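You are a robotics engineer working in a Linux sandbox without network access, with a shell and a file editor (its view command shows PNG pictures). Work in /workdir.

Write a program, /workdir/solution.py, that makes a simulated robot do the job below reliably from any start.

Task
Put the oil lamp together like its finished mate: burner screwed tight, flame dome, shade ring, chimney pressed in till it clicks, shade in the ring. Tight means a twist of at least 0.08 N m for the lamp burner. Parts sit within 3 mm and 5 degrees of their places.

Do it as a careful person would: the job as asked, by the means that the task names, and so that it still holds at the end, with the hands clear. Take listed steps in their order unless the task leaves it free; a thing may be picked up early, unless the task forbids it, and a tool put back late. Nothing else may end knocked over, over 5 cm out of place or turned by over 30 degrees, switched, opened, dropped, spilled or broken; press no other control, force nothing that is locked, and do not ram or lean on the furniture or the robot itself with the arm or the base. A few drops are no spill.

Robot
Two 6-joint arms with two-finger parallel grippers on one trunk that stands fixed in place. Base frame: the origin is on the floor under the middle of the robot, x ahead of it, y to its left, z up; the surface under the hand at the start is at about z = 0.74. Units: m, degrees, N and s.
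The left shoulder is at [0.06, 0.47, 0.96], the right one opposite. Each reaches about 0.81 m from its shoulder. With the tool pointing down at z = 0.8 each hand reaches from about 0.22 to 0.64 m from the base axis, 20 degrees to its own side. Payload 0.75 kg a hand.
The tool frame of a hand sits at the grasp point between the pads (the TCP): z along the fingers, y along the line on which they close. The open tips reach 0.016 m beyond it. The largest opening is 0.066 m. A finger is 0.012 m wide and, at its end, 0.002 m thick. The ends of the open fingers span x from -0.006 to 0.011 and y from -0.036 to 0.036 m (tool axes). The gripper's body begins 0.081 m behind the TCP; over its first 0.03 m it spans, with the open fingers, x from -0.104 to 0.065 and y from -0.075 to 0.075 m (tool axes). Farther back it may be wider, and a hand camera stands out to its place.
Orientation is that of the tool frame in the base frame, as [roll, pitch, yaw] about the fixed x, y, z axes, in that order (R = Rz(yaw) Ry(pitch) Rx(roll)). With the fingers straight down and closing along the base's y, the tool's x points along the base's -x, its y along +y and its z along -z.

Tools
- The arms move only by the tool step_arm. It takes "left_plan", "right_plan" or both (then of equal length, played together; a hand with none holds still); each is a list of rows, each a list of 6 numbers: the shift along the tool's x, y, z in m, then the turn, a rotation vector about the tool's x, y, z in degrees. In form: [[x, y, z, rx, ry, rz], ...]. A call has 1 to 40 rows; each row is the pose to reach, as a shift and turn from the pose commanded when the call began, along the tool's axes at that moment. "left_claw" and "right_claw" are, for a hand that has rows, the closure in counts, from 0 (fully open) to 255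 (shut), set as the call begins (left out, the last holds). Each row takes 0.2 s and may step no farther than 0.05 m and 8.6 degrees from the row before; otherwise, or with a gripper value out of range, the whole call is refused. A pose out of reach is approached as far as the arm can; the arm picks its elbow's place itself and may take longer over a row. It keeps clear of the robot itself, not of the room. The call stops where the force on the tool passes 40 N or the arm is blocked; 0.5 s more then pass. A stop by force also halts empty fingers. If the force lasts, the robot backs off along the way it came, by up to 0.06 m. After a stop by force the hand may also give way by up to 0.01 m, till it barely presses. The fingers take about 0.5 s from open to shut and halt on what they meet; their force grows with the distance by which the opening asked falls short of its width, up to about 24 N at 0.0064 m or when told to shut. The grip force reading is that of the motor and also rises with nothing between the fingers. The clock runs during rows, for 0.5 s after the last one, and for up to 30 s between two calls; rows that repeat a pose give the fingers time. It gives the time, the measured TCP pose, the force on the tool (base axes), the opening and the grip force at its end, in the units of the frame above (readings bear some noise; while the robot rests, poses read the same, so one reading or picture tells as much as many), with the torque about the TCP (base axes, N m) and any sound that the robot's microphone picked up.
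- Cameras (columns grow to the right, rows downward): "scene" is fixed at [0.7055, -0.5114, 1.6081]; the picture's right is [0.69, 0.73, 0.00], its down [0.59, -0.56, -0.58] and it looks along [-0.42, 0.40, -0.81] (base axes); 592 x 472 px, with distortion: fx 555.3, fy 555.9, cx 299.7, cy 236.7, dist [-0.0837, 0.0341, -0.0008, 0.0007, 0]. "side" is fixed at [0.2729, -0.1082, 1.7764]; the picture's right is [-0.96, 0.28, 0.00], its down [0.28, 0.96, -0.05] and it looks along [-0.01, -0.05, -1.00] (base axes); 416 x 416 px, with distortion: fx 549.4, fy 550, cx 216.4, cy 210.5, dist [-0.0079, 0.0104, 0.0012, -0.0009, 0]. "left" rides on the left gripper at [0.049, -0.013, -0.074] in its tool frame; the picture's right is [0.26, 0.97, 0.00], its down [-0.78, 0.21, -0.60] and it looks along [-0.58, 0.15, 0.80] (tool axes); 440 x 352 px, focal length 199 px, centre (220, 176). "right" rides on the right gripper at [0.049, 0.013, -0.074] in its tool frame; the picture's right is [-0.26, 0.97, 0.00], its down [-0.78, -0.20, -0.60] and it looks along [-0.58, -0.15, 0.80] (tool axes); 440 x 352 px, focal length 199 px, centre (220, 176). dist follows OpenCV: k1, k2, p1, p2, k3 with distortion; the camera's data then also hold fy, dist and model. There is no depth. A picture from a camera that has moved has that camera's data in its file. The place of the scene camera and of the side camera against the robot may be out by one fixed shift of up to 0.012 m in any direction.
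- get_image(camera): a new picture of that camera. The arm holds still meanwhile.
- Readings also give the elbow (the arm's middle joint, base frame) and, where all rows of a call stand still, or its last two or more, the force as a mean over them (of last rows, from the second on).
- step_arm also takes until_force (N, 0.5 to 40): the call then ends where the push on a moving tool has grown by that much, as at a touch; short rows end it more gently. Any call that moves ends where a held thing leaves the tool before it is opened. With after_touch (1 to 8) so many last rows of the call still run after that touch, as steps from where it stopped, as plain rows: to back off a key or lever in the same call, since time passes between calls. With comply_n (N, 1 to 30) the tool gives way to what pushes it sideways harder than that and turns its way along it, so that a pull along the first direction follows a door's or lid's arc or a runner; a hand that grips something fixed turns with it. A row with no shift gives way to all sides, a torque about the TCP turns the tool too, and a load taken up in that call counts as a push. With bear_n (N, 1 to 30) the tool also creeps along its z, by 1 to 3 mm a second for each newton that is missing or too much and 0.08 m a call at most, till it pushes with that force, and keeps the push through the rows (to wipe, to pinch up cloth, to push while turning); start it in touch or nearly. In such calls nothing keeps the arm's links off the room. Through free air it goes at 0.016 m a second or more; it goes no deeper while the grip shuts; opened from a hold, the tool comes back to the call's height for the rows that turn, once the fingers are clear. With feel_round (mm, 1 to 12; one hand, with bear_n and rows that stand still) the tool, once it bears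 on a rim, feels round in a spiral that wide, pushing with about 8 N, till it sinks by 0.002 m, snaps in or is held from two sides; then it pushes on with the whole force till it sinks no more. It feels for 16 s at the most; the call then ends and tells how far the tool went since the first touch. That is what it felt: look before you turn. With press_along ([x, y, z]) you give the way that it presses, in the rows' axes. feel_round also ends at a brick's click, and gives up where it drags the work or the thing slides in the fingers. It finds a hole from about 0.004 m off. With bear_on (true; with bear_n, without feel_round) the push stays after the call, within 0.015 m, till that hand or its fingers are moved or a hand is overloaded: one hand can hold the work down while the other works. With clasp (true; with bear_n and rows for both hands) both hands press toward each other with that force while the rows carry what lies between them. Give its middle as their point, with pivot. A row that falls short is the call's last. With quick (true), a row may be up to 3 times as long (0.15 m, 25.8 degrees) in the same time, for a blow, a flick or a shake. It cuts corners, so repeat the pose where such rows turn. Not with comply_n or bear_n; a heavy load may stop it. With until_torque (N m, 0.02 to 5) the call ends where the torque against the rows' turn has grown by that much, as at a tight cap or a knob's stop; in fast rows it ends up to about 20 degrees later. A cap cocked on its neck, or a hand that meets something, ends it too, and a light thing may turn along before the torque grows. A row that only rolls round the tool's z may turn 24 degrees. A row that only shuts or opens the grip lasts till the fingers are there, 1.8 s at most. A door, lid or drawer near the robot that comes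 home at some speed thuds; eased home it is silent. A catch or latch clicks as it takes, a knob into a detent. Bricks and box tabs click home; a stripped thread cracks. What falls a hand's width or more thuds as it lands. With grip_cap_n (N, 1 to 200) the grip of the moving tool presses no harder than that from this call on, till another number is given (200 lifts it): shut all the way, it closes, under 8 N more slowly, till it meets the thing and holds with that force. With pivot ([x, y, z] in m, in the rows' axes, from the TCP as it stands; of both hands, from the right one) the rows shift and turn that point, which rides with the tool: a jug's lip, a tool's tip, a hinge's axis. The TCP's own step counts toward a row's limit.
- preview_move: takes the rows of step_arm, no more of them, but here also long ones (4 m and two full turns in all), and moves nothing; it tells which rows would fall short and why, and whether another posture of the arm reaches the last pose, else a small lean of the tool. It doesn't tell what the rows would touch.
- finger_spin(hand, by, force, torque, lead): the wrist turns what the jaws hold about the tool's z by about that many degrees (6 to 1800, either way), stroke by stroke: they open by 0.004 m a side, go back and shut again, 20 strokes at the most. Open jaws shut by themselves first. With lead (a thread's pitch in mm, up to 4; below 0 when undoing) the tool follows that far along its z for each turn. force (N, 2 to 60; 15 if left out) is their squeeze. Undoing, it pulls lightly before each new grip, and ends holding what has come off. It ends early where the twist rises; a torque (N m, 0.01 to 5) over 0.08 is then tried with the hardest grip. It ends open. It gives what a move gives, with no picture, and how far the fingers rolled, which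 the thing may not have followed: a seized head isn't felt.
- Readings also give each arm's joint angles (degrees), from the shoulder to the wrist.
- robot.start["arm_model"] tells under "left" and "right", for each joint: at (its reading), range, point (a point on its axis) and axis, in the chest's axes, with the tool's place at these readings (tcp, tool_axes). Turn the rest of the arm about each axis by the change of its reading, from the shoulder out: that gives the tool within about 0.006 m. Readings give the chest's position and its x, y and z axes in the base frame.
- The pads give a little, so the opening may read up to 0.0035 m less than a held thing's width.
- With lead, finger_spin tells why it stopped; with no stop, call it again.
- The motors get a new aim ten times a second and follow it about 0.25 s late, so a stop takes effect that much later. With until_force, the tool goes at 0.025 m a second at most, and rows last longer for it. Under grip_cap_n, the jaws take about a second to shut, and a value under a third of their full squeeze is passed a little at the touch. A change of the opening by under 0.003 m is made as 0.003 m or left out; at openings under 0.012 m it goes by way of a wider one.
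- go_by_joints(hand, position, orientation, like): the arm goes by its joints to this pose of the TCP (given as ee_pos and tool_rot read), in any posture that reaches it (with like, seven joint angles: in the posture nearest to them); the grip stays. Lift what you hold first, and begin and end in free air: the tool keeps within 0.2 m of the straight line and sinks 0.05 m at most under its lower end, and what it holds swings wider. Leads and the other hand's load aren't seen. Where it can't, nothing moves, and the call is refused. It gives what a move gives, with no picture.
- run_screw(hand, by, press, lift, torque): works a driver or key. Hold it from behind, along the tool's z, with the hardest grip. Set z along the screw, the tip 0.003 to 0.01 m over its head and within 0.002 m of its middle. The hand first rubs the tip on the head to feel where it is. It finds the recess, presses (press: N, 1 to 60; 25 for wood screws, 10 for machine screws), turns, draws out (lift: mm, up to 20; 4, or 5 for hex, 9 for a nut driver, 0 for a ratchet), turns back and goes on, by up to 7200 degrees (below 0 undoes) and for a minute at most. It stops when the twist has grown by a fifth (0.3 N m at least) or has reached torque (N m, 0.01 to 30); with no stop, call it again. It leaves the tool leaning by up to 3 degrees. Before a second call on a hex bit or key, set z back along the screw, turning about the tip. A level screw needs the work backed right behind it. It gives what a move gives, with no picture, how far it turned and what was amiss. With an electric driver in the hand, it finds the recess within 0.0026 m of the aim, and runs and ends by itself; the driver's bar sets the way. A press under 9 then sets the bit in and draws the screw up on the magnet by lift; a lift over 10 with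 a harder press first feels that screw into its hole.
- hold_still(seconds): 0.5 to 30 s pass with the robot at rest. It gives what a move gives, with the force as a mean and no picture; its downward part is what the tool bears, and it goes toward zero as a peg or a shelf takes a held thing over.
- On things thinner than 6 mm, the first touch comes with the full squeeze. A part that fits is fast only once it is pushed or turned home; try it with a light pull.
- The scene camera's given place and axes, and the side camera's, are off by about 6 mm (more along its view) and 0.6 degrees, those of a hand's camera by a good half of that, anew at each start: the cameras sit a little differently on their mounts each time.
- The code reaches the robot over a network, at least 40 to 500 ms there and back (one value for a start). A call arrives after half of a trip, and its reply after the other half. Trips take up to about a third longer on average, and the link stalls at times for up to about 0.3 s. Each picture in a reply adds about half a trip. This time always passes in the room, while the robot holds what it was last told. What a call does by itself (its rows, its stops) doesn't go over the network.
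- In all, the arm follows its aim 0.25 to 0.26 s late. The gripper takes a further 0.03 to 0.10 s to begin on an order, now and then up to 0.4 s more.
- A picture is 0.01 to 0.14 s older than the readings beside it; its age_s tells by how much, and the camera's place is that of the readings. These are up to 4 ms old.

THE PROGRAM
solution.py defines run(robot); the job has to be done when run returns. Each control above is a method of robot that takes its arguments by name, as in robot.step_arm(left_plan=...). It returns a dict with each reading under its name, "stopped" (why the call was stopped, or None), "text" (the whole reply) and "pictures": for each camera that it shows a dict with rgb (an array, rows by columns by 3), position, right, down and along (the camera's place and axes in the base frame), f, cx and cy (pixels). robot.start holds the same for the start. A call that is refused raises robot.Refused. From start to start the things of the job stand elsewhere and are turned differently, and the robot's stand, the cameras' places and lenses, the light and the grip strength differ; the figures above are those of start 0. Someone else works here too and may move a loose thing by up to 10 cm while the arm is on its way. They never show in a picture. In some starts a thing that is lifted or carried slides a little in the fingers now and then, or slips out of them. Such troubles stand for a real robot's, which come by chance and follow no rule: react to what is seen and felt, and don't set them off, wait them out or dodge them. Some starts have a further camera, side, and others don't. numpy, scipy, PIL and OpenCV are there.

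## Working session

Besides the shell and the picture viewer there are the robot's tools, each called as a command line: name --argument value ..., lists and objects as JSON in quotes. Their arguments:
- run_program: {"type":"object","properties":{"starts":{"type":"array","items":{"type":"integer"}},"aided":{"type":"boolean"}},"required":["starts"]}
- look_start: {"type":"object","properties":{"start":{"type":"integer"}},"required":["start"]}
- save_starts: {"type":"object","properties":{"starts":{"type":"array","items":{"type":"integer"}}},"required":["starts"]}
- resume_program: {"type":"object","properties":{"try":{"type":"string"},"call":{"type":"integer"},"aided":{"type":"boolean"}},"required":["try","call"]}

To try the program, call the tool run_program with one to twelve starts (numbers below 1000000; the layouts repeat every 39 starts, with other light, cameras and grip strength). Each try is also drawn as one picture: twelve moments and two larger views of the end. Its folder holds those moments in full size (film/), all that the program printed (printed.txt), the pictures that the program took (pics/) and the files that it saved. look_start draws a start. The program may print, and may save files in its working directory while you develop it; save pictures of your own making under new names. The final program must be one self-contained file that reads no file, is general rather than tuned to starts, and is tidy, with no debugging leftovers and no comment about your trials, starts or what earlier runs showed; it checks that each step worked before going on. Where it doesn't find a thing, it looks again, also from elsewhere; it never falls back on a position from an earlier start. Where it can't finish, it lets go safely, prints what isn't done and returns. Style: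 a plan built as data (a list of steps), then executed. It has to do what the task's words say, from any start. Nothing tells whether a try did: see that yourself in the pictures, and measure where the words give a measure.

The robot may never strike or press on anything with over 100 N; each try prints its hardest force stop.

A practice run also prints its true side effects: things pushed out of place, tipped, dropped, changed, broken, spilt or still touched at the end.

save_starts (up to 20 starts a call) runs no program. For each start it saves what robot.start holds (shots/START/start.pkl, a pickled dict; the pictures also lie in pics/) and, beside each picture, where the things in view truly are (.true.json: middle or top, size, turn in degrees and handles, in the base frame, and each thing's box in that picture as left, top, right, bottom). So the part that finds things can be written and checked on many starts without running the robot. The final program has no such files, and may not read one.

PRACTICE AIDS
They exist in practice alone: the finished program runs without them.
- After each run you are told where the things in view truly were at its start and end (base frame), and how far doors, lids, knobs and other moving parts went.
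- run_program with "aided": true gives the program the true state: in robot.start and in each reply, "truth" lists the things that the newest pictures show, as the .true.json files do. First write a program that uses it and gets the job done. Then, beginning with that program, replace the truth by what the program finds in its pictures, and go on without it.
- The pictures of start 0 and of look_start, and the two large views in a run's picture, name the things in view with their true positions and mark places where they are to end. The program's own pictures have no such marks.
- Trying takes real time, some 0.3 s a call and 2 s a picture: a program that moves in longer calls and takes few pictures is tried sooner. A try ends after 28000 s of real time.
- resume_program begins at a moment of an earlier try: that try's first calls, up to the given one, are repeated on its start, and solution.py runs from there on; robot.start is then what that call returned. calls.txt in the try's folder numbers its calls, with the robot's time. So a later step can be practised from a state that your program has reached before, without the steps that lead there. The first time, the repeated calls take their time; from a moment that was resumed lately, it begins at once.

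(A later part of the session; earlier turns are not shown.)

```bash
cd /workdir; cat src/s2_vision.py
```

```text
# ---------------------------------------------------------------- shapes

class Shape:
    """A solid of revolution, drawn as closed loops of (radius, height) in mm, anticlockwise."""
    CELL = 0.0001

    def __init__(self, colour, *loops):
        loops = [np.array(loop) / 1000 for loop in loops]
        self.colour = colour
        self.start = np.vstack(loops)
        self.run = np.vstack([np.roll(loop, -1, 0) - loop for loop in loops])
        before = np.vstack([loop - np.roll(loop, 1, 0) for loop in loops])
        self.normal, self.normal_before = (unit(d[:, ::-1] * [1, -1]) for d in (self.run, before))
        self.radius, self.height = self.start.max(0)
        self.middle = Z * self.height / 2
        self.size = np.hypot(self.radius, self.height / 2)
        solid = np.zeros((int(self.height / self.CELL) + 6, int(self.radius / self.CELL) + 5), np.uint8)
        for loop in loops:
            cv2.fillPoly(solid, [np.round(loop / self.CELL + [0, 2]).astype(np.int32)], 1)
        self.solid = cv2.erode(solid, np.ones((3, 3), np.uint8)) > 0
        heights = np.linspace(0, self.height, int(self.height / 0.003) + 2)
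        rows = solid[np.round(heights / self.CELL + 2).astype(int)]
        self.skin = np.column_stack([(rows * np.arange(rows.shape[1])).max(1) * self.CELL, heights])

    def points(self):
        """Points spread over the outside."""
        turn = np.radians(np.arange(0, 360, 30))
        r, z = self.skin[np.linspace(0, len(self.skin) - 1, 7).astype(int)].T[..., None]
        return np.stack([r * np.cos(turn), r * np.sin(turn), z + 0 * turn], -1).reshape(-1, 3)

    def distance(self, points):
        """How far points keep from the outside; below zero within it."""
        r = np.hypot(points[:, 0], points[:, 1])[:, None] - self.skin[:, 0]
        z = np.maximum(abs(points[:, 2:] - self.skin[:, 1]) - 0.0015, 0)
        return np.where(z > 0, np.hypot(np.maximum(r, 0), z), r).min(1)

    def blocks(self, starts, ways, length):
        """Which of these rays pass through the solid within their length."""
        nearest = ((self.middle - starts) * ways).sum(1)
        half = np.sqrt(np.maximum(self.size ** 2 + nearest ** 2 - ((self.middle - starts) ** 2).sum(1), 0))
        first, last = np.maximum(nearest - half, 0.0002), np.minimum(nearest + half, length)
        blocked = last > first
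        t = first[blocked, None] + (last - first)[blocked, None] * np.linspace(0, 1, 90) ** 1.5
        at = starts[blocked, None] + ways[blocked, None] * t[..., None]
        row = np.clip(at[..., 2] / self.CELL + 2.5, 0, self.solid.shape[0] - 1).astype(int)
        column = np.minimum(np.hypot(at[..., 0], at[..., 1]) / self.CELL + 0.5, self.solid.shape[1] - 1)
        blocked[blocked] = self.solid[row, column.astype(int)].any(1)
        return blocked

    def edges(self, eye, step):
        """Edge points that can be seen from the eye, with their tangents and outward ways."""
        off, facing = np.hypot(eye[0], eye[1]), np.arctan2(eye[1], eye[0])
        r, z = self.start.T
        a, b = self.normal_before, self.normal

        count = np.where(r > 0, 2 * np.pi * r / step + 6, 0).astype(int)
        i = np.repeat(np.arange(len(r)), count)
        turn = 2 * np.pi * (np.arange(len(i)) - (np.cumsum(count) - count)[i] + i % 2 / 2) / count[i]
        front_a, front_b = (n[i, 0] * (off * np.cos(turn) - r[i]) + n[i, 1] * (eye[2] - z[i]) > 0
                            for n in (a, b))
        convex, sharp = a[:, 0] * b[:, 1] > a[:, 1] * b[:, 0], (a * b).sum(1) < 0.6
        keep = (front_a != front_b) & convex[i] | front_a & front_b & sharp[i]
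        i, turn = i[keep], turn[keep]
        circles = np.column_stack([turn, self.start[i], np.tile([0, 1, 0], (len(i), 1)), unit(a + b)[i]])

        grazing = (b[:, 0] * r - b[:, 1] * (eye[2] - z)) / np.maximum(b[:, 0] * off, 1e-9)
        count = np.where((b[:, 0] > 1e-6) & (abs(grazing) < 1), norm(self.run, axis=1) / step + 0.8, 0)
        count = count.astype(int)
        i = np.repeat(np.arange(len(r)), count)
        along = (np.arange(len(i)) - (np.cumsum(count) - count)[i] + 0.5) / count[i]
        sides = [np.column_stack([way * np.arccos(grazing[i]), self.start[i] + self.run[i] * along[:, None],
                                  np.insert(unit(self.run)[i], 1, 0, axis=1), b[i]]) for way in (1, -1)]

        rows = np.vstack([circles] + sides)
        cos, sin = np.cos(rows[:, 0] + facing), np.sin(rows[:, 0] + facing)
        points, tangents, outward = (
            np.column_stack([out * cos - side * sin, out * sin + side * cos, up])
            for out, side, up in ((rows[:, 1], 0, rows[:, 2]), rows[:, 3:6].T, (rows[:, 6], 0, rows[:, 7])))
        seen = ~self.blocks(points + outward * 0.0001, unit(eye - points), np.inf)
        return points[seen], tangents[seen], outward[seen]


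SHAPES = {
    'font': Shape('blue', [(0, 0), (39.8, 0), (39.8, 4.4), (26.2, 9), (16.4, 15.4), (13, 22.6), (12.7, 27.9),
                           (13.9, 33.7), (22.9, 40.6), (34, 46.9), (39.4, 52.1), (41.1, 61), (39.9, 67.9),
                           (32.3, 75.2), (24.1, 82.6), (15.3, 85.8), (14.3, 95.9), (11, 96), (10.8, 87),
                           (0, 87)]),
    'burner': Shape('brass', [(0, 0), (10.9, 0), (10.8, 6), (13.7, 6), (19.9, 11.5), (20, 15.4), (24, 15.6),
                              (24, 16.3), (20.5, 16.3), (20.5, 24.4), (6.1, 24.4), (6, 38), (4.7, 40), (0, 40)]),
    'dome': Shape('brass', [(11.1, 0), (12.4, 0), (12.4, 18.4), (11.2, 22.4), (7, 27), (6, 27), (10, 22),
                            (11.1, 18)]),
    'ring': Shape('brass', [(40.9, 0), (49.3, 0), (49.9, 8.8), (48.5, 9), (47.4, 1.7), (40.9, 1.2)],
                  [(21, 0), (25.1, 0), (25.2, 7), (21, 7.2)]),
    'chimney': Shape('glass', [(15.5, 0), (17, 0), (17, 15), (21.5, 33), (21.5, 43), (17.5, 58), (13.5, 75),
                               (12.5, 108), (11, 108), (12, 75), (20, 43), (20, 33), (15.5, 15)]),
    'shade': Shape('pink', [(42.9, 0), (46.2, 0), (45.9, 8.1), (49.2, 12), (49.8, 18.3), (47.7, 28.5),
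                            (44.1, 38.2), (36.7, 48), (30.5, 55.6), (25.3, 58.7), (24.8, 69.1), (21.6, 69.1),
                            (21.5, 58.5), (33, 48), (44, 25)]),
}
COLLAR = 0.086


# ---------------------------------------------------------------- pictures

def sample(image, uv):
    uv = uv.astype(np.float32)
    return cv2.remap(image, uv[..., 0], uv[..., 1], cv2.INTER_LINEAR, borderMode=cv2.BORDER_CONSTANT)


def disc(radius):
    return cv2.getStructuringElement(cv2.MORPH_ELLIPSE, (2 * radius + 1, 2 * radius + 1))


@dataclass
class Outline:
    """A shape's edge points in the room and in a picture; rim marks those against the background."""
    points: np.ndarray
    uv: np.ndarray
    normal: np.ndarray
    rim: np.ndarray
    share: float


@dataclass
class Fit:
    """A fitted frame, what the picture says of a twist from it, and how well it agrees."""
    frame: np.ndarray
    information: np.ndarray
    pull: np.ndarray
    quality: float
    share: float


class View:
    """One picture with its lens, its place and the parts of it that the robot leaves free."""

    def __init__(self, camera, picture, frame):
        self.camera, self.frame = camera, frame
        self.image = picture['rgb'].astype(np.float32)
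        self.focal = np.array([picture['f'], picture.get('fy', picture['f'])])
        self.centre = np.array([picture['cx'], picture['cy']]) - 0.5
        self.bend = np.array(picture.get('dist', np.zeros(5)), float)
        self.free = np.ones(self.image.shape[:2], np.float32)
        self.colours = {}

    def lens(self, local):
        depth = np.maximum(local[..., 2], 0.004)
        x, y = local[..., 0] / depth, local[..., 1] / depth
        if self.bend.any():
            k1, k2, p1, p2, k3 = self.bend
            r = np.minimum(x * x + y * y, 1)
            gain = 1 + r * (k1 + r * (k2 + r * k3))
            x, y = (x * gain + 2 * p1 * x * y + p2 * (r + 2 * x * x),
                    y * gain + 2 * p2 * x * y + p1 * (r + 2 * y * y))
        return np.stack([x, y], -1) * self.focal + self.centre

    def project(self, points):
        return self.lens(carry(inverse(self.frame), points))

    def depth(self, points):
        return (points - self.frame[:3, 3]) @ self.frame[:3, 2]

    def scale(self, points):
        """Pixels to the metre at these points."""
        return self.focal[0] / np.maximum(self.depth(points), 0.02)

    def shows(self, points):
        return (sample(self.free, self.project(points)[None])[0] > 0.99) & (self.depth(points) > 0.02)

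    def cover(self, solids, margin):
        """Takes convex solids, each given by its corners, out of the free part."""
        mask = np.zeros(self.free.shape, np.uint8)
        for corners in solids:
            if self.depth(corners).max() > 0.01:
                uv = np.clip(self.project(corners), -4000, 4000)
                cv2.fillConvexPoly(mask, cv2.convexHull(np.round(uv).astype(np.int32)), 1)
        self.free[cv2.dilate(mask, disc(margin)) > 0] = 0

    def sort_colours(self, grey):
        """Maps how much each pixel looks like each material; returns the table's tint and lightness."""
        logs = np.log(cv2.GaussianBlur(self.image, (0, 0), 0.8) + 4)
        tint = np.dstack([logs[..., 0] - logs[..., 1], logs[..., 1] - logs[..., 2], logs.mean(2)])
        spots = table_grid(0.015, (0.22, 0.68), (-0.5, 0.2))
        spots = spots[self.shows(spots)]
        if len(spots) > 250 or grey is None:
            seen = sample(tint, self.project(spots)[None])[0] if len(spots) > 50 else tint.reshape(-1, 3)
            plain = (abs(seen[:, 0]) < 0.15) & (abs(seen[:, 1] - 0.06) < 0.17)
            grey = np.median(seen[plain] if plain.any() else seen, 0)
        red, yellow, light = np.moveaxis(tint - grey.astype(np.float32), -1, 0)
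        soft = cv2.GaussianBlur(red, (0, 0), 1.0)
        self.colours = {
            'blue': ramp(-red - yellow, 0.14, 0.38),
            'brass': ramp(yellow, 0.2, 0.55) * ramp(red, 0.55, 0.42) * ramp(red, -0.05, 0.05),
            'pink': ramp(red, 0.07, 0.17) * ramp(yellow, 0.22, 0.14) * ramp(light, -1.0, -0.6),
            'glass': ramp(-soft, 0.012, 0.055) * ramp(-red - yellow, 0.25, 0.12) * ramp(light, -0.55, -0.25)
            * ramp(-soft, 0.24, 0.16),
            'table': ramp(np.hypot(soft, yellow / 2), 0.06, 0.035) * ramp(abs(light + 0.1), 0.6, 0.45)}
        return grey

    def outline(self, shape, frame, screens=(), spacing=3.0):
        """The shape's edges that neither the robot nor one of the screens (shape, frame) hides."""
        eye = self.frame[:3, 3]
        local_eye = carry(inverse(frame), eye)
        step = max(spacing * norm(local_eye - shape.middle) / self.focal[0], shape.size / 25)
        local, tangents, outward = shape.edges(local_eye, step)
        beside = local + unit(np.cross(tangents, local - local_eye)) * np.sign(
            (np.cross(tangents, local - local_eye) * outward).sum(1))[:, None] * shape.size * 0.04
        rim = ~shape.blocks(np.tile(local_eye, (len(local), 1)), unit(beside - local_eye), np.inf)
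        if shape.colour == 'blue':
            rim &= local[:, 2] < COLLAR
        points = carry(frame, local)
        keep = self.shows(points) if len(points) else np.zeros(0, bool)
        for screen, at in screens:
            starts, goal = carry(inverse(at), points[keep]), carry(inverse(at), eye)
            keep[keep] = ~screen.blocks(starts, unit(goal - starts), norm(goal - starts, axis=1))
        uv = self.project(points[keep])
        along = unit(self.project(carry(frame, local + tangents * 1e-4)[keep]) - uv)
        normal = along[:, ::-1] * [1, -1]
        normal *= np.sign(((self.project(carry(frame, beside)[keep]) - uv) * normal).sum(1))[:, None]
        return Outline(points[keep], uv, normal, rim[keep], rim[keep].sum() / max(rim.sum(), 1))

    def seek(self, uv, normal, reach, image=None):
        """The offset and strength of the edge near each point: any edge, or a fall in the given image."""
        t = np.arange(-reach - 1, reach + 1.01, 0.5)
        line = uv[:, None] + normal[:, None] * t[:, None]
        across = (normal[:, ::-1] * [-1, 1])[:, None]
        values = sum(sample(self.image if image is None else image, line + across * k) for k in (-1, 0, 1)) / 3
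        slope = values[:, :-2] - values[:, 2:]
        if image is None:
            light = slope.mean(-1)
            slope = np.sqrt(light ** 2 + 4 * ((slope - light[..., None]) ** 2).sum(-1))
        slope = np.maximum(slope, 0) * (sample(self.free, line)[:, 1:-1] > 0.99)
        before, here, after, t = slope[:, :-2], slope[:, 1:-1], slope[:, 2:], t[2:-2]
        peaks = here * ((here >= before) & (here > after) & (before > 0) & (after > 0))
        at = np.arange(len(uv)), (peaks * np.exp(-0.6 * (t / reach) ** 2)).argmax(1)
        curve = np.minimum(before[at] - 2 * here[at] + after[at], -1e-6)
        return t[at[1]] + 0.5 * np.clip(0.5 * (before[at] - after[at]) / curve, -1, 1), peaks[at]

    def slopes(self, points, normal, origin):
        """How far each edge point moves along its normal for a twist about the origin."""
        uv = self.project(points)
        push = np.column_stack([((self.project(points + axis * 1e-5) - uv) * normal).sum(1) / 1e-5
                                for axis in np.eye(3)])
        return np.hstack([push, np.cross(points - origin, push)])

    def match(self, shape, frame, reach, screens=()):
        """Slides the outline over its colour's map; returns the best score and its shift in pixels."""
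        line = self.outline(shape, frame, screens, 4.0)
        if line.rim.sum() < 10:
            return 0.0, np.zeros(2)
        pick = np.flatnonzero(line.rim)[::max(1, line.rim.sum() // 70)]
        size = shape.size * self.scale(carry(frame, shape.middle))
        depth = max(1.5, size * 0.04) if shape is SHAPES['ring'] else max(2.3, size * 0.08)
        ticks = np.linspace(-reach, reach, 2 * int(min(reach / depth * 1.2, 22)) + 3)
        shifts = np.stack(np.meshgrid(ticks, ticks), -1).reshape(-1, 2)
        inside, outside = (line.uv[pick] + way * depth * line.normal[pick] + shifts[:, None] for way in (-1, 1))
        free = sample(self.free, inside) * sample(self.free, outside)
        colour = self.colours[shape.colour]
        score = ((sample(colour, inside) - sample(colour, outside)) * free).sum(1)
        score /= np.maximum(free.sum(1), len(pick) * min(0.55 / line.share, 1.6))
        best = (score - 0.03 * (norm(shifts, axis=1) / reach) ** 2).argmax()
        return score[best], shifts[best]

    def fit(self, shape, frame, expected, prior, screens=(), reaches=(3, 2, 1.5)):
        """Pulls the shape onto the picture's edges, from frame on, under a prior about expected."""
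        stiffness = np.linalg.inv(prior)
        for reach in reaches:
            line = self.outline(shape, frame, screens)
            if line.rim.sum() < 10:
                return None
            by_colour = reach > 3
            offset, strength = self.seek(line.uv, line.normal, reach,
                                         self.colours[shape.colour] if by_colour else None)
            weight = ramp(strength, 0.04, 0.15) * line.rim if by_colour else ramp(strength, 2, 8)
            weight = weight * np.where(line.rim, 1, 0.5) * 8 / reach ** 2
            offset += 0 if by_colour else 0.15 * line.rim
            slopes = self.slopes(line.points, line.normal, frame[:3, 3])
            twist, back = np.zeros(6), change(frame, expected)
            for width, power in ((0.6, 1), (0.4, 1), (0.35, 2), (0.35, 2), (0.35, 2)):
                trust = weight / (1 + ((offset - slopes @ twist) / (reach * width)) ** 2) ** power
                information = slopes.T @ (slopes * trust[:, None])
                twist = np.linalg.solve(information + stiffness, slopes.T @ (trust * offset) + stiffness @ back)
            frame = nudged(frame, twist)
        miss = offset - slopes @ twist
        on_edge = (ramp(abs(miss), 1.2, 0.7) * ramp(strength, 1.5, 4))[line.rim].mean()
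        inset = max(1.5, 0.03 * shape.size * self.scale(frame[:3, 3]))
        coloured = sample(self.colours[shape.colour], (line.uv - inset * line.normal)[None])[0][line.rim].mean()
        return Fit(frame, information, slopes.T @ (trust * miss), on_edge * ramp(coloured, 0.1, 0.45), line.share)


def table_grid(step, x=(0.14, 0.84), y=(-0.66, 0.44)):
    return np.stack(np.meshgrid(np.arange(*x, step), np.arange(*y, step), [TABLE]), -1).reshape(-1, 3)
```

```bash
cd /workdir; cat src/s3_world.py
```

```text
# ---------------------------------------------------------------- what is known of the room

SEAT = {'burner': 0.0895, 'dome': 0.1139, 'ring': 0.1058, 'chimney': 0.1139, 'shade': 0.1072}
# The ways a part can rest on the table: the lean of its axis and the height of its origin.
RESTS = {'font': [(0, 0)], 'burner': [(0, 0)], 'dome': [(0, 0)], 'ring': [(0, 0)], 'shade': [(0, 0)],
         'chimney': [(97, 0.0266), (0, 0)], 'mate': [(0, 0)]}
MATE_PARTS = {'mate shade': 'shade', 'mate chimney': 'chimney'}
JOINT_DOUBT = np.array([1.3, 0.5, 0.5, 2.5, 1.2, 2.5])
JOINT_DRIFT = np.array([0.3, 0.15, 0.15, 0.25, 0.2, 0.25])
ON_TABLE = spread([25, 25, 0.15], [0.1, 0.1, 20])


def camera_mount(hand):
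    side = MIRROR[hand]
    axes = np.array([[-0.2559 * side, 0.9667, 0], [-0.7758, -0.2054 * side, -0.5966],
                     [-0.5768, -0.1527 * side, 0.8025]]).T
    return pose([0.0488, 0.013 * side, -0.0739], Rotation.from_matrix(axes).as_matrix())


MOUNT = {hand: camera_mount(hand) for hand in HANDS}


def resting(shape, rest, spot, heading=0.0):
    """The frame of a shape that rests on the table with its middle above the spot."""
    axes = spin(Z, heading) @ spin(Y, rest[0])
    middle = axes @ shape.middle
    return pose([spot[0] - middle[0], spot[1] - middle[1], TABLE + rest[1]], axes)


def heading_of(way):
    return np.degrees(np.arctan2(way[1], way[0]))


@dataclass
class Body:
    """A thing, placed in its parent's frame: the table's (None), a hand's or another thing's."""
    shape: Shape
    parent: str
    base: np.ndarray


class World:
    """The Kalman filter over the things' poses and the errors of the arms and the cameras."""

    def __init__(self):
        doubts = {camera: spread(7, 0.6) for camera in ('scene', 'side')}
        for hand in HANDS:
            doubts[hand, 'joints'] = np.diag(np.radians(JOINT_DOUBT) ** 2)
            doubts[hand, 'drift'] = np.diag(np.radians(JOINT_DRIFT) ** 2)
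            doubts[hand, 'mount'] = spread(3.2, 0.3)
        doubts.update({name: spread(1, 1) for name in [*RESTS, *MATE_PARTS]})
        self.slot = {key: slice(6 * i, 6 * i + 6) for i, key in enumerate(doubts)}
        self.state, self.doubt = np.zeros(6 * len(doubts)), np.zeros((6 * len(doubts),) * 2)
        for key, block in doubts.items():
            self.reset(key, block)
        self.bodies, self.fixed, self.grey = {}, {}, {}
        self.joints, self.gap, self.drift_at = {}, {}, {}
        self.finger_fits = dict.fromkeys(HANDS, 0)

    def reset(self, key, block):
        slot = self.slot[key]
        self.state[slot], self.doubt[slot], self.doubt[:, slot] = 0, 0, 0
        self.doubt[slot, slot] = block

    def loosen(self, key, block):
        self.doubt[self.slot[key], self.slot[key]] += block

    def put(self, name, parent, base, doubt):
        self.bodies[name] = Body(SHAPES[MATE_PARTS.get(name, name.replace('mate', 'font'))], parent, base)
        self.reset(name, doubt)

    def forget(self, name):
        self.bodies.pop(name, None)

    def offsets(self, hand, q, state=None):
        """What must be added to the read joint angles q to get the true ones."""
        state = self.state if state is None else state
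        kept = np.exp(-norm(q - self.drift_at.get(hand, q)) / 70)
        return np.degrees(state[self.slot[hand, 'joints']] + kept * state[self.slot[hand, 'drift']])

    def posture(self, hand, state=None):
        return self.joints[hand] + self.offsets(hand, self.joints[hand], state)

    def frame(self, name, state=None):
        """The true frame of a thing or of a hand's tool."""
        state = self.state if state is None else state
        if name in HANDS:
            return forward(name, self.posture(name, state))
        body = self.bodies[name]
        local = nudged(body.base, state[self.slot[name]])
        return self.frame(body.parent, state) @ local if body.parent else local

    def eye(self, camera, state=None):
        state = self.state if state is None else state
        if camera in HANDS:
            return self.frame(camera, state) @ nudged(MOUNT[camera], state[self.slot[camera, 'mount']])
        return nudged(self.fixed[camera], state[self.slot[camera]])

    def middle(self, name):
        return carry(self.frame(name), self.bodies[name].shape.middle)

    def within(self, name, other):
        return inverse(self.frame(other)) @ self.frame(name)

    def keys(self, name):
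        """The slots on which a thing's or a tool's frame depends."""
        if name in HANDS:
            return [(name, 'joints'), (name, 'drift')]
        return [name] + self.keys(self.bodies[name].parent) if name else []

    def sighting(self, camera, name, state, frame=None):
        """A thing's frame, or a given one, in a camera's frame, and its slopes against the state."""
        def local(at):
            return inverse(self.eye(camera, at)) @ (self.frame(name, at) if name else frame)

        keys = self.keys(camera) + [(camera, 'mount')] if camera in HANDS else [camera]
        here, slopes = local(state), np.zeros((6, len(state)))
        for key in set(keys + self.keys(name)):
            for i in range(len(state))[self.slot[key]]:
                moved = state.copy()
                moved[i] += 1e-5
                slopes[:, i] = change(here, local(moved)) / 1e-5
        return here, slopes

    def expectation(self, view, name, frame=None):
        """How unsure it is where a thing, or a given frame, lies against a view (base axes)."""
        slopes = np.kron(np.eye(2), view.frame[:3, :3]) @ self.sighting(view.camera, name, self.state, frame)[1]
        return slopes @ self.doubt @ slopes.T

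    def absorb(self, view, name, fit, floor, gate=np.inf):
        """Updates the filter with a fit, unless it is too much of a surprise."""
        turn = np.kron(np.eye(2), view.frame[:3, :3])
        floor, information = turn.T @ floor @ turn, turn.T @ fit.information @ turn
        damping = np.linalg.inv(np.eye(6) + information @ floor)
        information, pull = damping @ information, damping @ turn.T @ fit.pull
        seen, state = inverse(view.frame) @ fit.frame, self.state
        for _ in range(3):
            here, slopes = self.sighting(view.camera, name, state)
            expected = slopes @ self.doubt @ slopes.T
            mix = np.linalg.inv(np.eye(6) + information @ expected)
            force = mix @ (information @ (change(here, seen) + slopes @ (state - self.state)) + pull)
            state, before = self.state + self.doubt @ slopes.T @ force, state
            if abs(state - before).max() < 0.004:
                break
        self.surprise = force @ (expected + floor) @ force
        if self.surprise > gate:
            return False
        doubt = self.doubt - self.doubt @ slopes.T @ mix @ information @ slopes @ self.doubt
        self.state, self.doubt = state, (doubt + doubt.T) / 2
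        view.frame = self.eye(view.camera)
        return True

    def view(self, camera, picture):
        """Makes a picture ready for use: its place, what the robot hides in it and its colours."""
        for hand in HANDS:
            kept = np.exp(-norm(self.joints[hand] - self.drift_at.get(hand, self.joints[hand])) / 70)
            slot, self.drift_at[hand] = self.slot[hand, 'drift'], self.joints[hand]
            self.state[slot] *= kept
            self.doubt[slot] *= kept
            self.doubt[:, slot] *= kept
            self.loosen((hand, 'drift'), np.diag(np.radians(JOINT_DRIFT) ** 2) * (1 - kept ** 2))
        if camera not in HANDS:
            axes = np.column_stack([picture[key] for key in ('right', 'down', 'along')])
            self.fixed.setdefault(camera, pose(picture['position'], Rotation.from_matrix(axes).as_matrix()))
        view = View(camera, picture, self.eye(camera))
        if camera in HANDS and self.finger_fits[camera] < 2 and self.gap[camera] > OPEN - 0.002:
            self.finger_fits[camera] += self.fit_fingers(view)
        for hand in HANDS:
            elbow, wrist, tool = chain(hand, self.posture(hand))
            cuts = carry(tool, finger_cuts(self.gap[hand], FINGER[:, 0]))
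            solids = [finger[k:k + 2].reshape(-1, 3) for finger in cuts for k in range(len(FINGER) - 1)]
            if hand != camera:
                ball = unit(box_points((-1, 1), (-1, 1), (-1, 1), 1.1)) * 0.04
                solids += [carry(tool, list(itertools.product(*box))) for box in GRIPPER_BOXES]
                solids += [np.vstack([a + ball, b + ball]) for a, b in ((SHOULDER[hand], elbow), (elbow, wrist))]
            view.cover(solids, 3)
        self.grey[camera] = view.sort_colours(self.grey.get(camera))
        return view

    def fit_fingers(self, view):
        """Finds the place of a hand's camera on its mount from the edges of its open fingers."""
        cuts = finger_cuts(OPEN, FINGER[:2, 0])
        cuts[:, 1, 0, 1] += [0.0034, -0.0034]
        points, tangents, inner = [], [], []
        for (tip, back) in cuts:
            for a, b, count in ((tip[0], back[0], 24), (tip[0], tip[2], 4), (tip[3], back[3], 24)):
                points += list(np.linspace(a, b, count + 2)[1:-1])
                tangents += [b - a] * count
                inner += [0.8 * tip.mean(0) + 0.2 * back.mean(0)] * count
        points, tangents, inner = np.array(points), np.array(tangents), np.array(inner)
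        tool = expected = self.frame(view.camera)
        uv = view.project(carry(tool, points))
        normal = unit(view.project(carry(tool, points + tangents * 0.01)) - uv)[:, ::-1] * [1, -1]
        normal *= np.sign(((uv - view.project(carry(tool, inner))) * normal).sum(1))[:, None]
        dark = -np.log(cv2.GaussianBlur(view.image.mean(2), (0, 0), 0.6) + 10)
        shifts = np.array(list(itertools.product(np.linspace(-0.0105, 0.0105, 15), repeat=3)))
        uv = view.project(carry(tool, points) + shifts[:, None])
        score = np.clip(sample(dark, uv - 3 * normal) - sample(dark, uv + 3 * normal), -0.25, 0.25).mean(1)
        tool = shifted(tool, shifts[score.argmax()])
        stiffness = np.linalg.inv(spread(6, 0.3))
        for reach in (6, 4, 3, 2):
            at = carry(tool, points)
            offset, strength = view.seek(view.project(at), normal, reach, dark)
            slopes, twist = view.slopes(at, normal, tool[:3, 3]), np.zeros(6)
            for _ in range(4):
                miss = offset - slopes @ twist
                trust = ramp(strength, 0.03, 0.12) / (1 + (miss / (0.3 * reach)) ** 2) * 4 / reach ** 2
                information = slopes.T @ (slopes * trust[:, None])
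                twist = np.linalg.solve(information + stiffness,
                                        slopes.T @ (trust * offset) + stiffness @ change(tool, expected))
            tool = nudged(tool, twist)
        fit = Fit(tool, information, slopes.T @ (trust * miss), np.mean((abs(miss) < 0.8) & (strength > 0.03)), 1)
        return fit.quality > 0.7 and self.absorb(view, view.camera, fit, spread(0.6, 0.3), 40)

    def screens(self, *but):
        return [(body.shape, self.frame(name)) for name, body in self.bodies.items()
                if name not in but and body.shape.colour != 'glass']

    @staticmethod
    def locate(view, shape, expected, doubt, screens):
        """Fits a shape near where it is expected, by colour first if that is unsure by some pixels."""
        middle = carry(expected, shape.middle)
        uv, scale = view.project(middle), view.scale(middle)
        slopes = view.slopes(np.array([middle, middle]), np.eye(2), expected[:3, 3])
        blur = slopes @ doubt @ slopes.T
        reach, start, reaches = 3 * np.sqrt(np.linalg.eigvalsh(blur)[-1]), expected, (3, 2, 1.5)
        if reach > 4:
            for reach in (reach, reach / 4) if reach > 25 else (reach,):
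                shift = view.match(shape, start, min(reach, 70), screens)[1]
                shift += view.project(carry(start, shape.middle)) - uv
                start = nudged(expected, doubt @ slopes.T @ np.linalg.solve(blur, shift))
            reaches = [r for r in (12, 8, 5, 4) if r <= max(4, 0.2 * shape.size * scale)] + [3, 2, 1.5]
        return view.fit(shape, start, expected, 2 * doubt + spread(0.4, 0.5), screens, reaches)

    def track(self, view, name):
        """Updates the filter from a thing in a view: True if seen, False if missed, None if out of sight."""
        shape, frame, screens = self.bodies[name].shape, self.frame(name), self.screens(name)
        middle = carry(frame, shape.middle)
        if view.depth(middle) < 0.03 or abs(view.project(middle) - view.centre).max() > 380:
            return None
        share = view.outline(shape, frame, screens, 6).share
        if share < 0.15:
            return None
        self.last_fit = fit = self.locate(view, shape, frame, self.expectation(view, name), screens)
        if fit and fit.quality > 0.5:
            ray = middle - view.frame[:3, 3]
            blur = 0.25 / (shape.size * view.scale(middle))
            floor = spread(0.25 + norm(ray), 0.3 + np.degrees(blur) * 2)
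            floor[:3, :3] += np.outer(ray, ray) * blur ** 2
            if self.absorb(view, name, fit, floor, 30):
                return True
        return False if share > 0.45 else None

    def observe(self, view):
        """Tracks everything in a view, the largest first, and tells what was seen and what was missed."""
        def rank(name):
            shape = self.bodies[name].shape
            return shape.size * view.scale(self.middle(name)) * (0.3 if shape.colour == 'glass' else 1)

        names = sorted(set(self.bodies) - {'mate chimney'}, key=rank, reverse=True)
        return {name: self.track(view, name) for name in names}

    def suspects(self, view, name):
        """The frames at which a view seems to show a thing resting on the table."""
        shape, rise = (SHAPES['shade'], SEAT['shade']) if name == 'mate' else (SHAPES[name], 0)
        screens, found = self.screens(name), []
        spots = table_grid(0.04)
        middles = spots + Z * (rise + min(shape.height / 2, shape.radius))
        size = shape.size * view.scale(middles)
        total = cv2.integral(view.colours[shape.colour] * view.free)
        half = (0.6 * size + 0.02 * view.scale(middles))[:, None]
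        (u0, v0), (u1, v1) = (np.clip(view.project(middles) + way * half, 0, view.free.shape[::-1]).astype(int).T
                              for way in (-1, 1))
        mass = (total[v1, u1] - total[v0, u1] - total[v1, u0] + total[v0, u0]) / size ** 2
        for spot in spots[(mass > 0.3) & (view.depth(middles) > 0.06)]:
            for rest in RESTS[name]:
                for heading in range(0, 360, 24) if rest[0] % 180 else [0]:
                    frame = shifted(resting(shape, rest, spot, heading), Z * rise)
                    middle = carry(frame, shape.middle)
                    score, shift = view.match(shape, frame, 0.024 * view.scale(middle))
                    if score > 0.25:
                        slopes = view.slopes(np.array([middle, middle]), np.eye(2), middle)[:, :2]
                        found.append((score, shifted(frame, [*np.linalg.solve(slopes, shift), 0])))
        suspects, taken = [], []
        for _, frame in sorted(found, key=lambda entry: -entry[0]):
            middle = carry(frame, shape.middle)
            if (len(taken) < 8 and not self.clashes(name, frame)
                    and not any(norm(middle - at) < 0.02 and axis @ frame[:3, 2] > 0.7 for at, axis in taken)):
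                taken.append((middle, frame[:3, 2]))
                fit = self.locate(view, shape, frame, spread([4, 4, 0.5], [0.3, 0.3, 8]), screens)
                if fit and fit.quality > 0.2:
                    rest = min(RESTS[name], key=lambda r: abs(r[0] - angle(frame[:3, 2], Z)))
                    suspects.append(resting(shape, rest, carry(fit.frame, shape.middle), heading_of(fit.frame[:3, 2])))
        return suspects

    def clashes(self, name, frame):
        """Whether a thing at this frame would stand where another one is."""
        points = carry(frame, SHAPES['shade' if name == 'mate' else name].points())
        return any((body.shape.distance(carry(inverse(self.frame(other)), points)) < 0).mean() > 0.2
                   for other, body in self.bodies.items() if other != name)

    def evidence(self, view, name, frame):
        """How strongly a view speaks for (above zero) or against a thing at this frame."""
        pieces = [(SHAPES.get(name), frame, self.screens(name))]
        if name == 'mate':
            top = (SHAPES['shade'], shifted(frame, Z * SEAT['shade']))
            pieces = [(*top, []), (SHAPES['font'], frame, [top])]
        total = 0
        for shape, at, screens in pieces:
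            share = view.outline(shape, at, screens, 6).share if view.depth(at[:3, 3]) > 0.04 else 0
            if share > 0.25:
                doubt = spread([6, 6, 1], [0.3, 0.3, 4]) + self.expectation(view, None, at)
                fit = self.locate(view, shape, at, doubt, screens)
                score = view.match(shape, fit.frame, 1, screens)[0] if fit else 0
                support = (score * (0.6 + 0.4 * fit.quality) if fit else 0) - 0.3
                total += support * share * (1 if support > 0 else 3 if name == 'mate' else 1.5)
        return total

    def search(self, name, views):
        """Looks for a thing all over the table in these views and enters it if it is found."""
        options = [(sum(self.evidence(view, name, frame) for view in views), frame)
                   for view in views for frame in self.suspects(view, name)]
        self.options = options
        support, frame = max(options, key=lambda option: option[0], default=(0, None))
        if support < 0.1:
            return False
        self.put(name, None, frame, ON_TABLE / 4)
        if name == 'mate':
            for part, kind in MATE_PARTS.items():
                self.put(part, name, pose(Z * SEAT[kind]), spread(0.5, 0.3))
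        for view in views:
            view.frame = self.eye(view.camera)
            self.track(view, 'mate shade' if name == 'mate' else name)
        return True
```

```bash
cd /workdir; cat src/s4_arm.py; cat src/s5_job.py
```

```text
# ---------------------------------------------------------------- moving

PARKED = np.array([0.0, -42, 132, 0, 85, 0])
ROBOT_FRONT, ROBOT_TOP = 0.175, 0.845


class Trouble(Exception):
    """A step did not go as it should; it may be tried again."""


class Arms:
    """Moves the arms to true poses, making up for the joints' friction, and takes the pictures."""

    def __init__(self, robot):
        self.robot, self.world = robot, World()
        self.cameras = [camera for camera in ('scene', 'side') if camera in robot.start['pictures']]
        self.read(robot.start)
        self.command = dict(self.world.joints)
        self.in_step = dict.fromkeys(HANDS, False)
        self.learnt = {hand: np.zeros((2, 6)) for hand in HANDS}
        self.lag = {hand: np.zeros(6) for hand in HANDS}

    def read(self, reply):
        self.reply = reply
        for hand in HANDS:
            q = np.delete(reply[f'{hand}_joint angles'], 2)
            axes = Rotation.from_euler('xyz', reply[f'{hand}_tool_rot'], degrees=True).as_matrix()
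            fine = posture_near(hand, pose(reply[f'{hand}_ee_pos'], axes), q)
            self.world.joints[hand] = q if fine is None or abs(fine - q).max() > 0.3 else (q + fine) / 2
            self.world.gap[hand] = reply[f'{hand}_finger_gap']

    def call(self, control, **arguments):
        try:
            self.read(getattr(self.robot, control)(**arguments))
        except self.robot.Refused as refusal:
            raise Trouble(f'{control} was refused: {refusal}') from refusal
        return self.reply

    def picture(self, camera):
        return self.world.view(camera, self.robot.get_image(camera=camera)['pictures'][camera])

    def held(self, hand):
        return next((name for name, body in self.world.bodies.items() if body.parent == hand), None)

    # The joints stop short of their command, by more where they lift the arm.

    def lags(self, hand, q):
        """Reading less command for each joint, after it has gone down (row 0) or up (row 1) in angle."""
        out = norm(np.mean([chain(hand, q)[1], forward(hand, q)[:3, 3]], 0)[:2] - SHOULDER[hand][:2])
        usual = [[0.15, 4.0 * out, 0.9, 0.2, 0.22, 0.2], [-0.15, 0.28, 0.12, -0.2, -0.22, -0.2]]
        return usual + self.learnt[hand]

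    def resume(self, hand):
        """Takes the command to be where the arm has got to, after the robot has changed it."""
        self.lag[hand] = self.lags(hand, self.world.joints[hand]).mean(0)
        self.command[hand] = self.world.joints[hand] - self.lag[hand]
        self.in_step[hand] = False

    def send(self, hand, commands, **options):
        """Plays commanded postures as rows; returns why the robot stopped, if it did."""
        frames = [forward(hand, self.command[hand])]
        for q in commands:
            twist = change(frames[-1], forward(hand, q))
            roll = norm(twist[:3]) < 1e-6 and norm(np.cross(twist[3:], frames[-1][:3, 2])) < 1e-6
            count = int(max(norm(twist[:3]) / 0.045, np.degrees(norm(twist[3:])) / (22 if roll else 8))) + 1
            frames += [nudged(frames[-1], twist * k / count) for k in range(1, count + 1)]
        for first in range(0, len(frames) - 1, 40):
            rows = [change(np.eye(4), inverse(frames[first]) @ frame) for frame in frames[first + 1:first + 41]]
            plan = [[*map(float, row[:3]), *map(float, np.degrees(row[3:]))] for row in rows]
            reply = self.call('step_arm', **{f'{hand}_plan': plan}, **options)
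            if reply['stopped'] or 'out of reach' in reply['text']:
                self.resume(hand)
                return reply['stopped'] or 'out of reach'
        self.command[hand] = commands[-1]
        return None

    def follow(self, hand, path, **options):
        """Goes through true postures, each joint commanded ahead by its lag."""
        commands, last = [], self.world.joints[hand]
        moved = np.zeros(6, int)
        for q in path:
            q = q - self.world.offsets(hand, q - self.world.offsets(hand, q))
            going = abs(q - last) > 0.04
            moved = np.where(going, np.sign(q - last), moved).astype(int)
            self.lag[hand] = np.where(moved, self.lags(hand, q)[(moved + 1) // 2, range(6)], self.lag[hand])
            last = np.where(going, q, last)
            commands.append(np.where(moved, last - self.lag[hand], self.command[hand]))
        self.miss = None
        stop = self.send(hand, commands, **options)
        if not stop:
            self.miss = moved, self.world.joints[hand] - last
        return stop

    def line(self, hand, *goals, step=0.015):
        """The true postures along straight lines from where the tool is, with a slow end."""
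        start, path = self.world.frame(hand), [self.world.posture(hand)]
        for goal in goals:
            twist = change(start, goal)
            length = max(norm(twist[:3]), np.degrees(norm(twist[3:])) * step / 6, 1e-6)
            shares = np.linspace(0, 1, int(length / step) + 2)[1:]
            if goal is goals[-1] and length * shares[0] > 0.004:
                shares = np.insert(shares, -1, 1 - 0.0015 / length)
            for share in shares:
                q = posture_near(hand, nudged(start, twist * share), path[-1])
                if q is None or leeway(q) < -6:
                    raise Trouble('a straight move leaves the reach of the arm')
                path.append(q)
            start = goal
        return path[1:]

    def free_move(self, hand, path):
        """Follows a path through free air, and corrects the lags by what the move missed."""
        stop = self.follow(hand, path)
        if stop:
            raise Trouble(f'the {hand} arm was stopped: {stop}')
        moved, miss = self.miss
        for joint in np.flatnonzero(moved):
            self.learnt[hand][(moved[joint] + 1) // 2, joint] += 0.25 * np.clip(miss[joint], -0.6, 0.6)

    def slide(self, hand, *goals):
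        self.free_move(hand, self.line(hand, *goals))

    def settle(self, hand, goal, point, within=0.0007, height=0.002):
        """Brings a point of the tool to its place in the goal, within so much sideways and in height.

        The shoulder and the elbow have the most play, so the tool always comes from above, and the
        last bit sideways is made up by the base and the wrist."""
        for _ in range(9):
            now = self.world.frame(hand)
            off, turn = carry(goal, point) - carry(now, point), change(now, goal)[3:]
            aside, askew = norm(off[:2]), np.degrees(norm(turn))
            if aside < within and abs(off[2]) < height and askew < 1.5:
                return True
            if off[2] < -0.005:
                self.slide(hand, shifted(goal, Z * min(height, 0.001)))
            elif off[2] > height or aside > 0.004 or askew > 1.5:
                self.slide(hand, shifted(goal, Z * 0.007), shifted(goal, Z * min(height, 0.001)))
            elif off[2] < -height:
                self.slide(hand, shifted(now, off * [1, 1, 0.8] if aside > within else Z * off[2] * 0.8))
            else:
                self.trim(hand, point, off, turn)
        return False

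    def trim(self, hand, point, off, turn):
        q, now = self.world.posture(hand), self.world.frame(hand) @ pose(point)
        weights = np.array([1, 1, 0.2, 0.04, 0.04, 0.02])
        slopes = np.array([change(now, forward(hand, q + e * 0.01) @ pose(point)) * 100 * weights
                           for e in np.eye(6)]).T
        wanted, options = np.concatenate([off, turn]) * weights, []
        for joints in ([0], [3], [4], [2], [0, 4], [3, 4], [0, 3], [0, 2]):
            steps = np.zeros(6)
            steps[joints] = np.linalg.lstsq(slopes[:, joints], wanted, rcond=None)[0]
            play = sum(norm(slopes[:, j]) ** 2 * (0.3 if j == 2 else 0.08) ** 2 for j in joints)
            options.append((norm(slopes @ steps - wanted) ** 2 + play + 1e-7 * norm(steps) ** 2, steps))
        self.free_move(hand, [q + min(options, key=lambda option: option[0])[1]])

    def jump(self, hand, q):
        """Goes by the joints to a read posture, which also puts the command in step."""
        goal = forward(hand, q)
        turned = Rotation.from_matrix(goal[:3, :3]).as_euler('xyz', degrees=True)
        reply = self.call('go_by_joints', hand=hand, position=goal[:3, 3].tolist(), orientation=turned.tolist(),
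                          like=np.insert(q, 2, 0).tolist())
        if reply['stopped']:
            self.resume(hand)
            raise Trouble(f"the {hand} arm was stopped: {reply['stopped']}")
        self.command[hand], self.lag[hand], self.in_step[hand] = q, self.world.joints[hand] - q, True

    def grip(self, hand, gap, force=200):
        counts = int(np.clip(round(255 * (1 - gap / OPEN)), 0, 255))
        self.send(hand, [self.command[hand]] * 3, **{f'{hand}_claw': counts, 'grip_cap_n': force})

    # Keeping clear of things.

    def obstacles(self, *but):
        return [(body.shape, inverse(self.world.frame(name))) for name, body in self.world.bodies.items()
                if name not in but and body.parent not in HANDS]

    @staticmethod
    def clearance(points, obstacles, floor=TABLE):
        least = min(points[:, 2].min() - floor, np.maximum(*(points[:, ::2] - [ROBOT_FRONT, ROBOT_TOP]).T).min())
        for shape, back in obstacles:
            local = carry(back, points)
            local = local[norm(local - shape.middle, axis=1) < shape.size + max(min(least, 0.06), 0)]
            if len(local):
                least = min(least, shape.distance(local).min())
        return min(least, 0.06)

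    def room(self, hand, q, obstacles, gap, load=()):
        """The least distance of the gripper, what it holds and the forearm from things, in a true posture."""
        elbow, wrist, tool = chain(hand, q)
        fingers = finger_cuts(gap, np.linspace(0.016, -0.075, 11)).reshape(-1, 3)
        points = carry(tool, np.vstack([GRIPPER, fingers, *load]))
        return min(self.clearance(points, obstacles), self.clearance(np.linspace(elbow, wrist, 8), obstacles) - 0.0)

    def load(self, hand):
        name = self.held(hand)
        return [carry(self.world.within(name, hand), self.world.bodies[name].shape.points())] if name else []

    def travel(self, hand, goal):
        """Goes to a true posture, lifting the arm from the shoulder as far as is needed to pass over things."""
        start, obstacles, load = self.world.posture(hand), self.obstacles(), self.load(hand)

        def room(q):
            return self.room(hand, q, obstacles, self.world.gap[hand], load)

        def between(a, b):
            return list(np.linspace(a, b, int(max(abs(b - a) / [3, 3, 3, 7, 6, 7])) + 2)[1:])

        flips, ends = start[4] * goal[4] < 0, [room(start), room(goal)]
        options = []
        for lifts in sorted(itertools.product((0, 6, 12, 20, 30, 45, 60), repeat=2), key=sum):
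            a, b = (q - np.eye(6)[1] * min(lift, q[1] - JOINT_LOW[1]) for q, lift in zip((start, goal), lifts))
            legs = between(start, a), between(a, b), between(b, goal)
            near = not flips and norm(forward(hand, a)[:2, 3] - forward(hand, b)[:2, 3]) < 0.05
            wanted = min(0.03, 0.7 * min(ends)) if near else 0.055 if flips else 0.035
            spare = min(min(map(room, legs[1] + [a])) - wanted,
                        *(min(map(room, leg)) - min(0.015, 0.6 * end, end) for leg, end in zip(legs[::2], ends)))
            options.append((spare, legs))
            if spare >= 0:
                break
        spare, legs = max(options, key=lambda option: option[0])
        if spare < -0.012:
            raise Trouble('there is no clear way for the arm')
        if flips or not self.in_step[hand]:
            stop = self.follow(hand, legs[0]) if norm(legs[0][-1] - start) > 1 else None
            if not stop:
                self.jump(hand, legs[1][-1] - self.world.offsets(hand, legs[1][-1]))
                stop = self.follow(hand, legs[2]) if norm(legs[1][-1] - goal) > 1 else None
        else:
            path = [q for leg, a in zip(legs, (start, legs[0][-1], legs[1][-1])) if norm(leg[-1] - a) > 0.01
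                    for q in leg]
            stop = self.follow(hand, path) if path else None
        if stop:
            raise Trouble(f'the {hand} arm was stopped: {stop}')

    def park(self, hand):
        if norm(self.world.posture(hand) - PARKED) > 12:
            self.travel(hand, PARKED)

    def reachable(self, hand, frames, obstacles, gap):
        """The cost and the first posture of the best way through these tool frames, or None."""
        best = None
        for first in postures(hand, frames[0]):
            path = [first]
            for frame in frames[1:]:
                q = posture_near(hand, frame, path[-1])
                if q is None or abs(q - path[-1]).max() > 45:
                    break
                path.append(q)
            free = min(map(leeway, path))
            if len(path) < len(frames) or free < 0 or first[4] * path[-1][4] < 0:
                continue
            room = min(self.room(hand, q, obstacles, gap) for q in path) if obstacles is not None else 1
            cost = 0.002 * abs(first - self.world.posture(hand)).max() + 0.004 * abs(first[3])
            cost += ramp(free, 18, 0) ** 2
            if room > 0.004:
                cost += 2 * ramp(room, 0.025, 0.004) ** 2
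                best = min(best or (np.inf,), (cost, first), key=lambda option: option[0])
        return best


# ---------------------------------------------------------------- the job

@dataclass(frozen=True)
class Hold:
    """How a part is taken: where the fingertips go on its axis, and how the tool may lean against it."""
    height: float
    width: float
    leans: tuple
    force: float = 200


HOLDS = {
    'burner': Hold(0.0185, 0.041, (0,)),
    'dome': Hold(0.012, 0.0248, (20, 10, 30, 0, 40)),
    'ring': Hold(0.002, 0.0503, (20, 10, 30, 0, 40)),
    'chimney': Hold(0.085, 0.026, (0, 10, 20, 30)),
    'shade': Hold(0.0605, 0.05, (20, 30, 10, 40, 0)),
}


def grasp(hold, lean, turn):
    """The tool's frame in the frame of the part that it takes."""
    axes = spin(Z, turn) @ spin(Y, 180 - lean)
    height = hold.height + 0.003 * abs(np.sin(np.radians(lean)))
    return pose(Z * height - axes @ FINGERTIP, axes)


class Job:
    def __init__(self, robot):
        self.arms = Arms(robot)
        self.world = self.arms.world

    def look(self, camera):
        for hand in HANDS:
            if self.arms.held(hand):
                self.world.loosen(self.arms.held(hand), spread(0.3, 0.5))
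        self.view = self.arms.picture(camera)
        return self.world.observe(self.view)

    def survey(self):
        arms, world = self.arms, self.world
        for hand in HANDS:
            arms.picture(hand)
            arms.jump(hand, PARKED)
        views = [arms.picture(camera) for camera in arms.cameras]
        for name in ('mate', 'shade', 'font', 'ring', 'burner', 'dome', 'chimney'):
            world.search(name, views)

    def choose(self, name):
        world, hold, options = self.world, HOLDS[name], []
        part, seat = world.frame(name), world.frame('font') @ pose(Z * SEAT[name])
        obstacles = self.arms.obstacles(name)
        for hand, (rank, lean) in itertools.product(HANDS, enumerate(hold.leans)):
            place = self.placing(hand, name, seat, inverse(grasp(hold, lean, 0)), 0.03)
            for turn in range(0, 360, 15) if place else ():
                tool = part @ grasp(hold, lean, turn)
                way = self.arms.reachable(hand, [shifted(tool, Z * 0.07), shifted(tool, Z * 0.02)], obstacles, OPEN)
                if way:
                    options.append((way[0] + place[0] + 0.2 * rank + 0.001 * abs(way[1][5]), hand, lean, turn, way[1]))
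        return min(options, key=lambda option: option[0])[1:]

    def placing(self, hand, name, seat, in_hand, rise):
        options, obstacles = [], self.arms.obstacles(name, 'font', 'burner')
        for turn in range(0, 360, 15):
            tool = seat @ pose(axes=spin(Z, turn)) @ inverse(in_hand)
            way = self.arms.reachable(hand, [shifted(tool, Z * rise), tool], obstacles, OPEN)
            if way:
                options.append((way[0] + 0.003 * abs(way[1][5]), turn, way[1]))
        return min(options, key=lambda option: option[0], default=None)

    def pick(self, name):
        arms, world, hold = self.arms, self.world, HOLDS[name]
        hand, lean, turn, q = self.choose(name)
        local = grasp(hold, lean, turn)
        arms.travel(hand, q)
        self.look(hand)
        above = SHAPES[name].height - hold.height + 0.008
        for rise, within in ((above, 0.0015), (0, 0.001)):
            for _ in range(3):
                arms.settle(hand, shifted(world.frame(name) @ local, Z * rise), FINGERTIP, within, 0.003 if rise else 0.0012)
                self.look(hand)
                off = carry(world.frame(name) @ local, FINGERTIP) + Z * rise - carry(world.frame(hand), FINGERTIP)
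                if norm(off[:2]) < within + 0.0005 and abs(off[2]) < (0.004 if rise else 0.0016):
                    break
        arms.grip(hand, 0, hold.force)
        held = world.within(name, hand)
        world.put(name, hand, shifted(held, -Y * carry(held, Z * hold.height)[1]), spread([1.5, 0.5, 1.5], [1.5, 3, 1.5]))
        self.look(hand)
        arms.slide(hand, shifted(world.frame(hand), Z * 0.04))
        self.look(hand)
        return hand

    def hover(self, hand, name, rise):
        arms, world = self.arms, self.world
        seat = world.frame('font') @ pose(Z * SEAT[name])
        _, turn, q = self.placing(hand, name, seat, world.within(name, hand), rise + 0.02)
        arms.travel(hand, q)
        self.look(hand)
        self.align(hand, name, rise)

    def target(self, hand, name, rise):
        """The tool's frame that puts the held part upright so far above its seat."""
        world = self.world
        part, seat = world.frame(name), world.frame('font') @ pose(Z * (SEAT[name] + rise))
        righted = cv2.Rodrigues(np.cross(part[:3, 2], seat[:3, 2]))[0] @ part[:3, :3]
        return pose(seat[:3, 3], righted) @ inverse(world.within(name, hand))

    def align(self, hand, name, rise, within=0.0007):
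        for _ in range(4):
            self.arms.settle(hand, self.target(hand, name, rise), self.world.within(name, hand)[:3, 3], within)
            self.look(hand)
            if norm(self.world.within(name, 'font')[:2, 3]) < within + 0.0003:
                return True
        return False


def run(robot):
    pass
```

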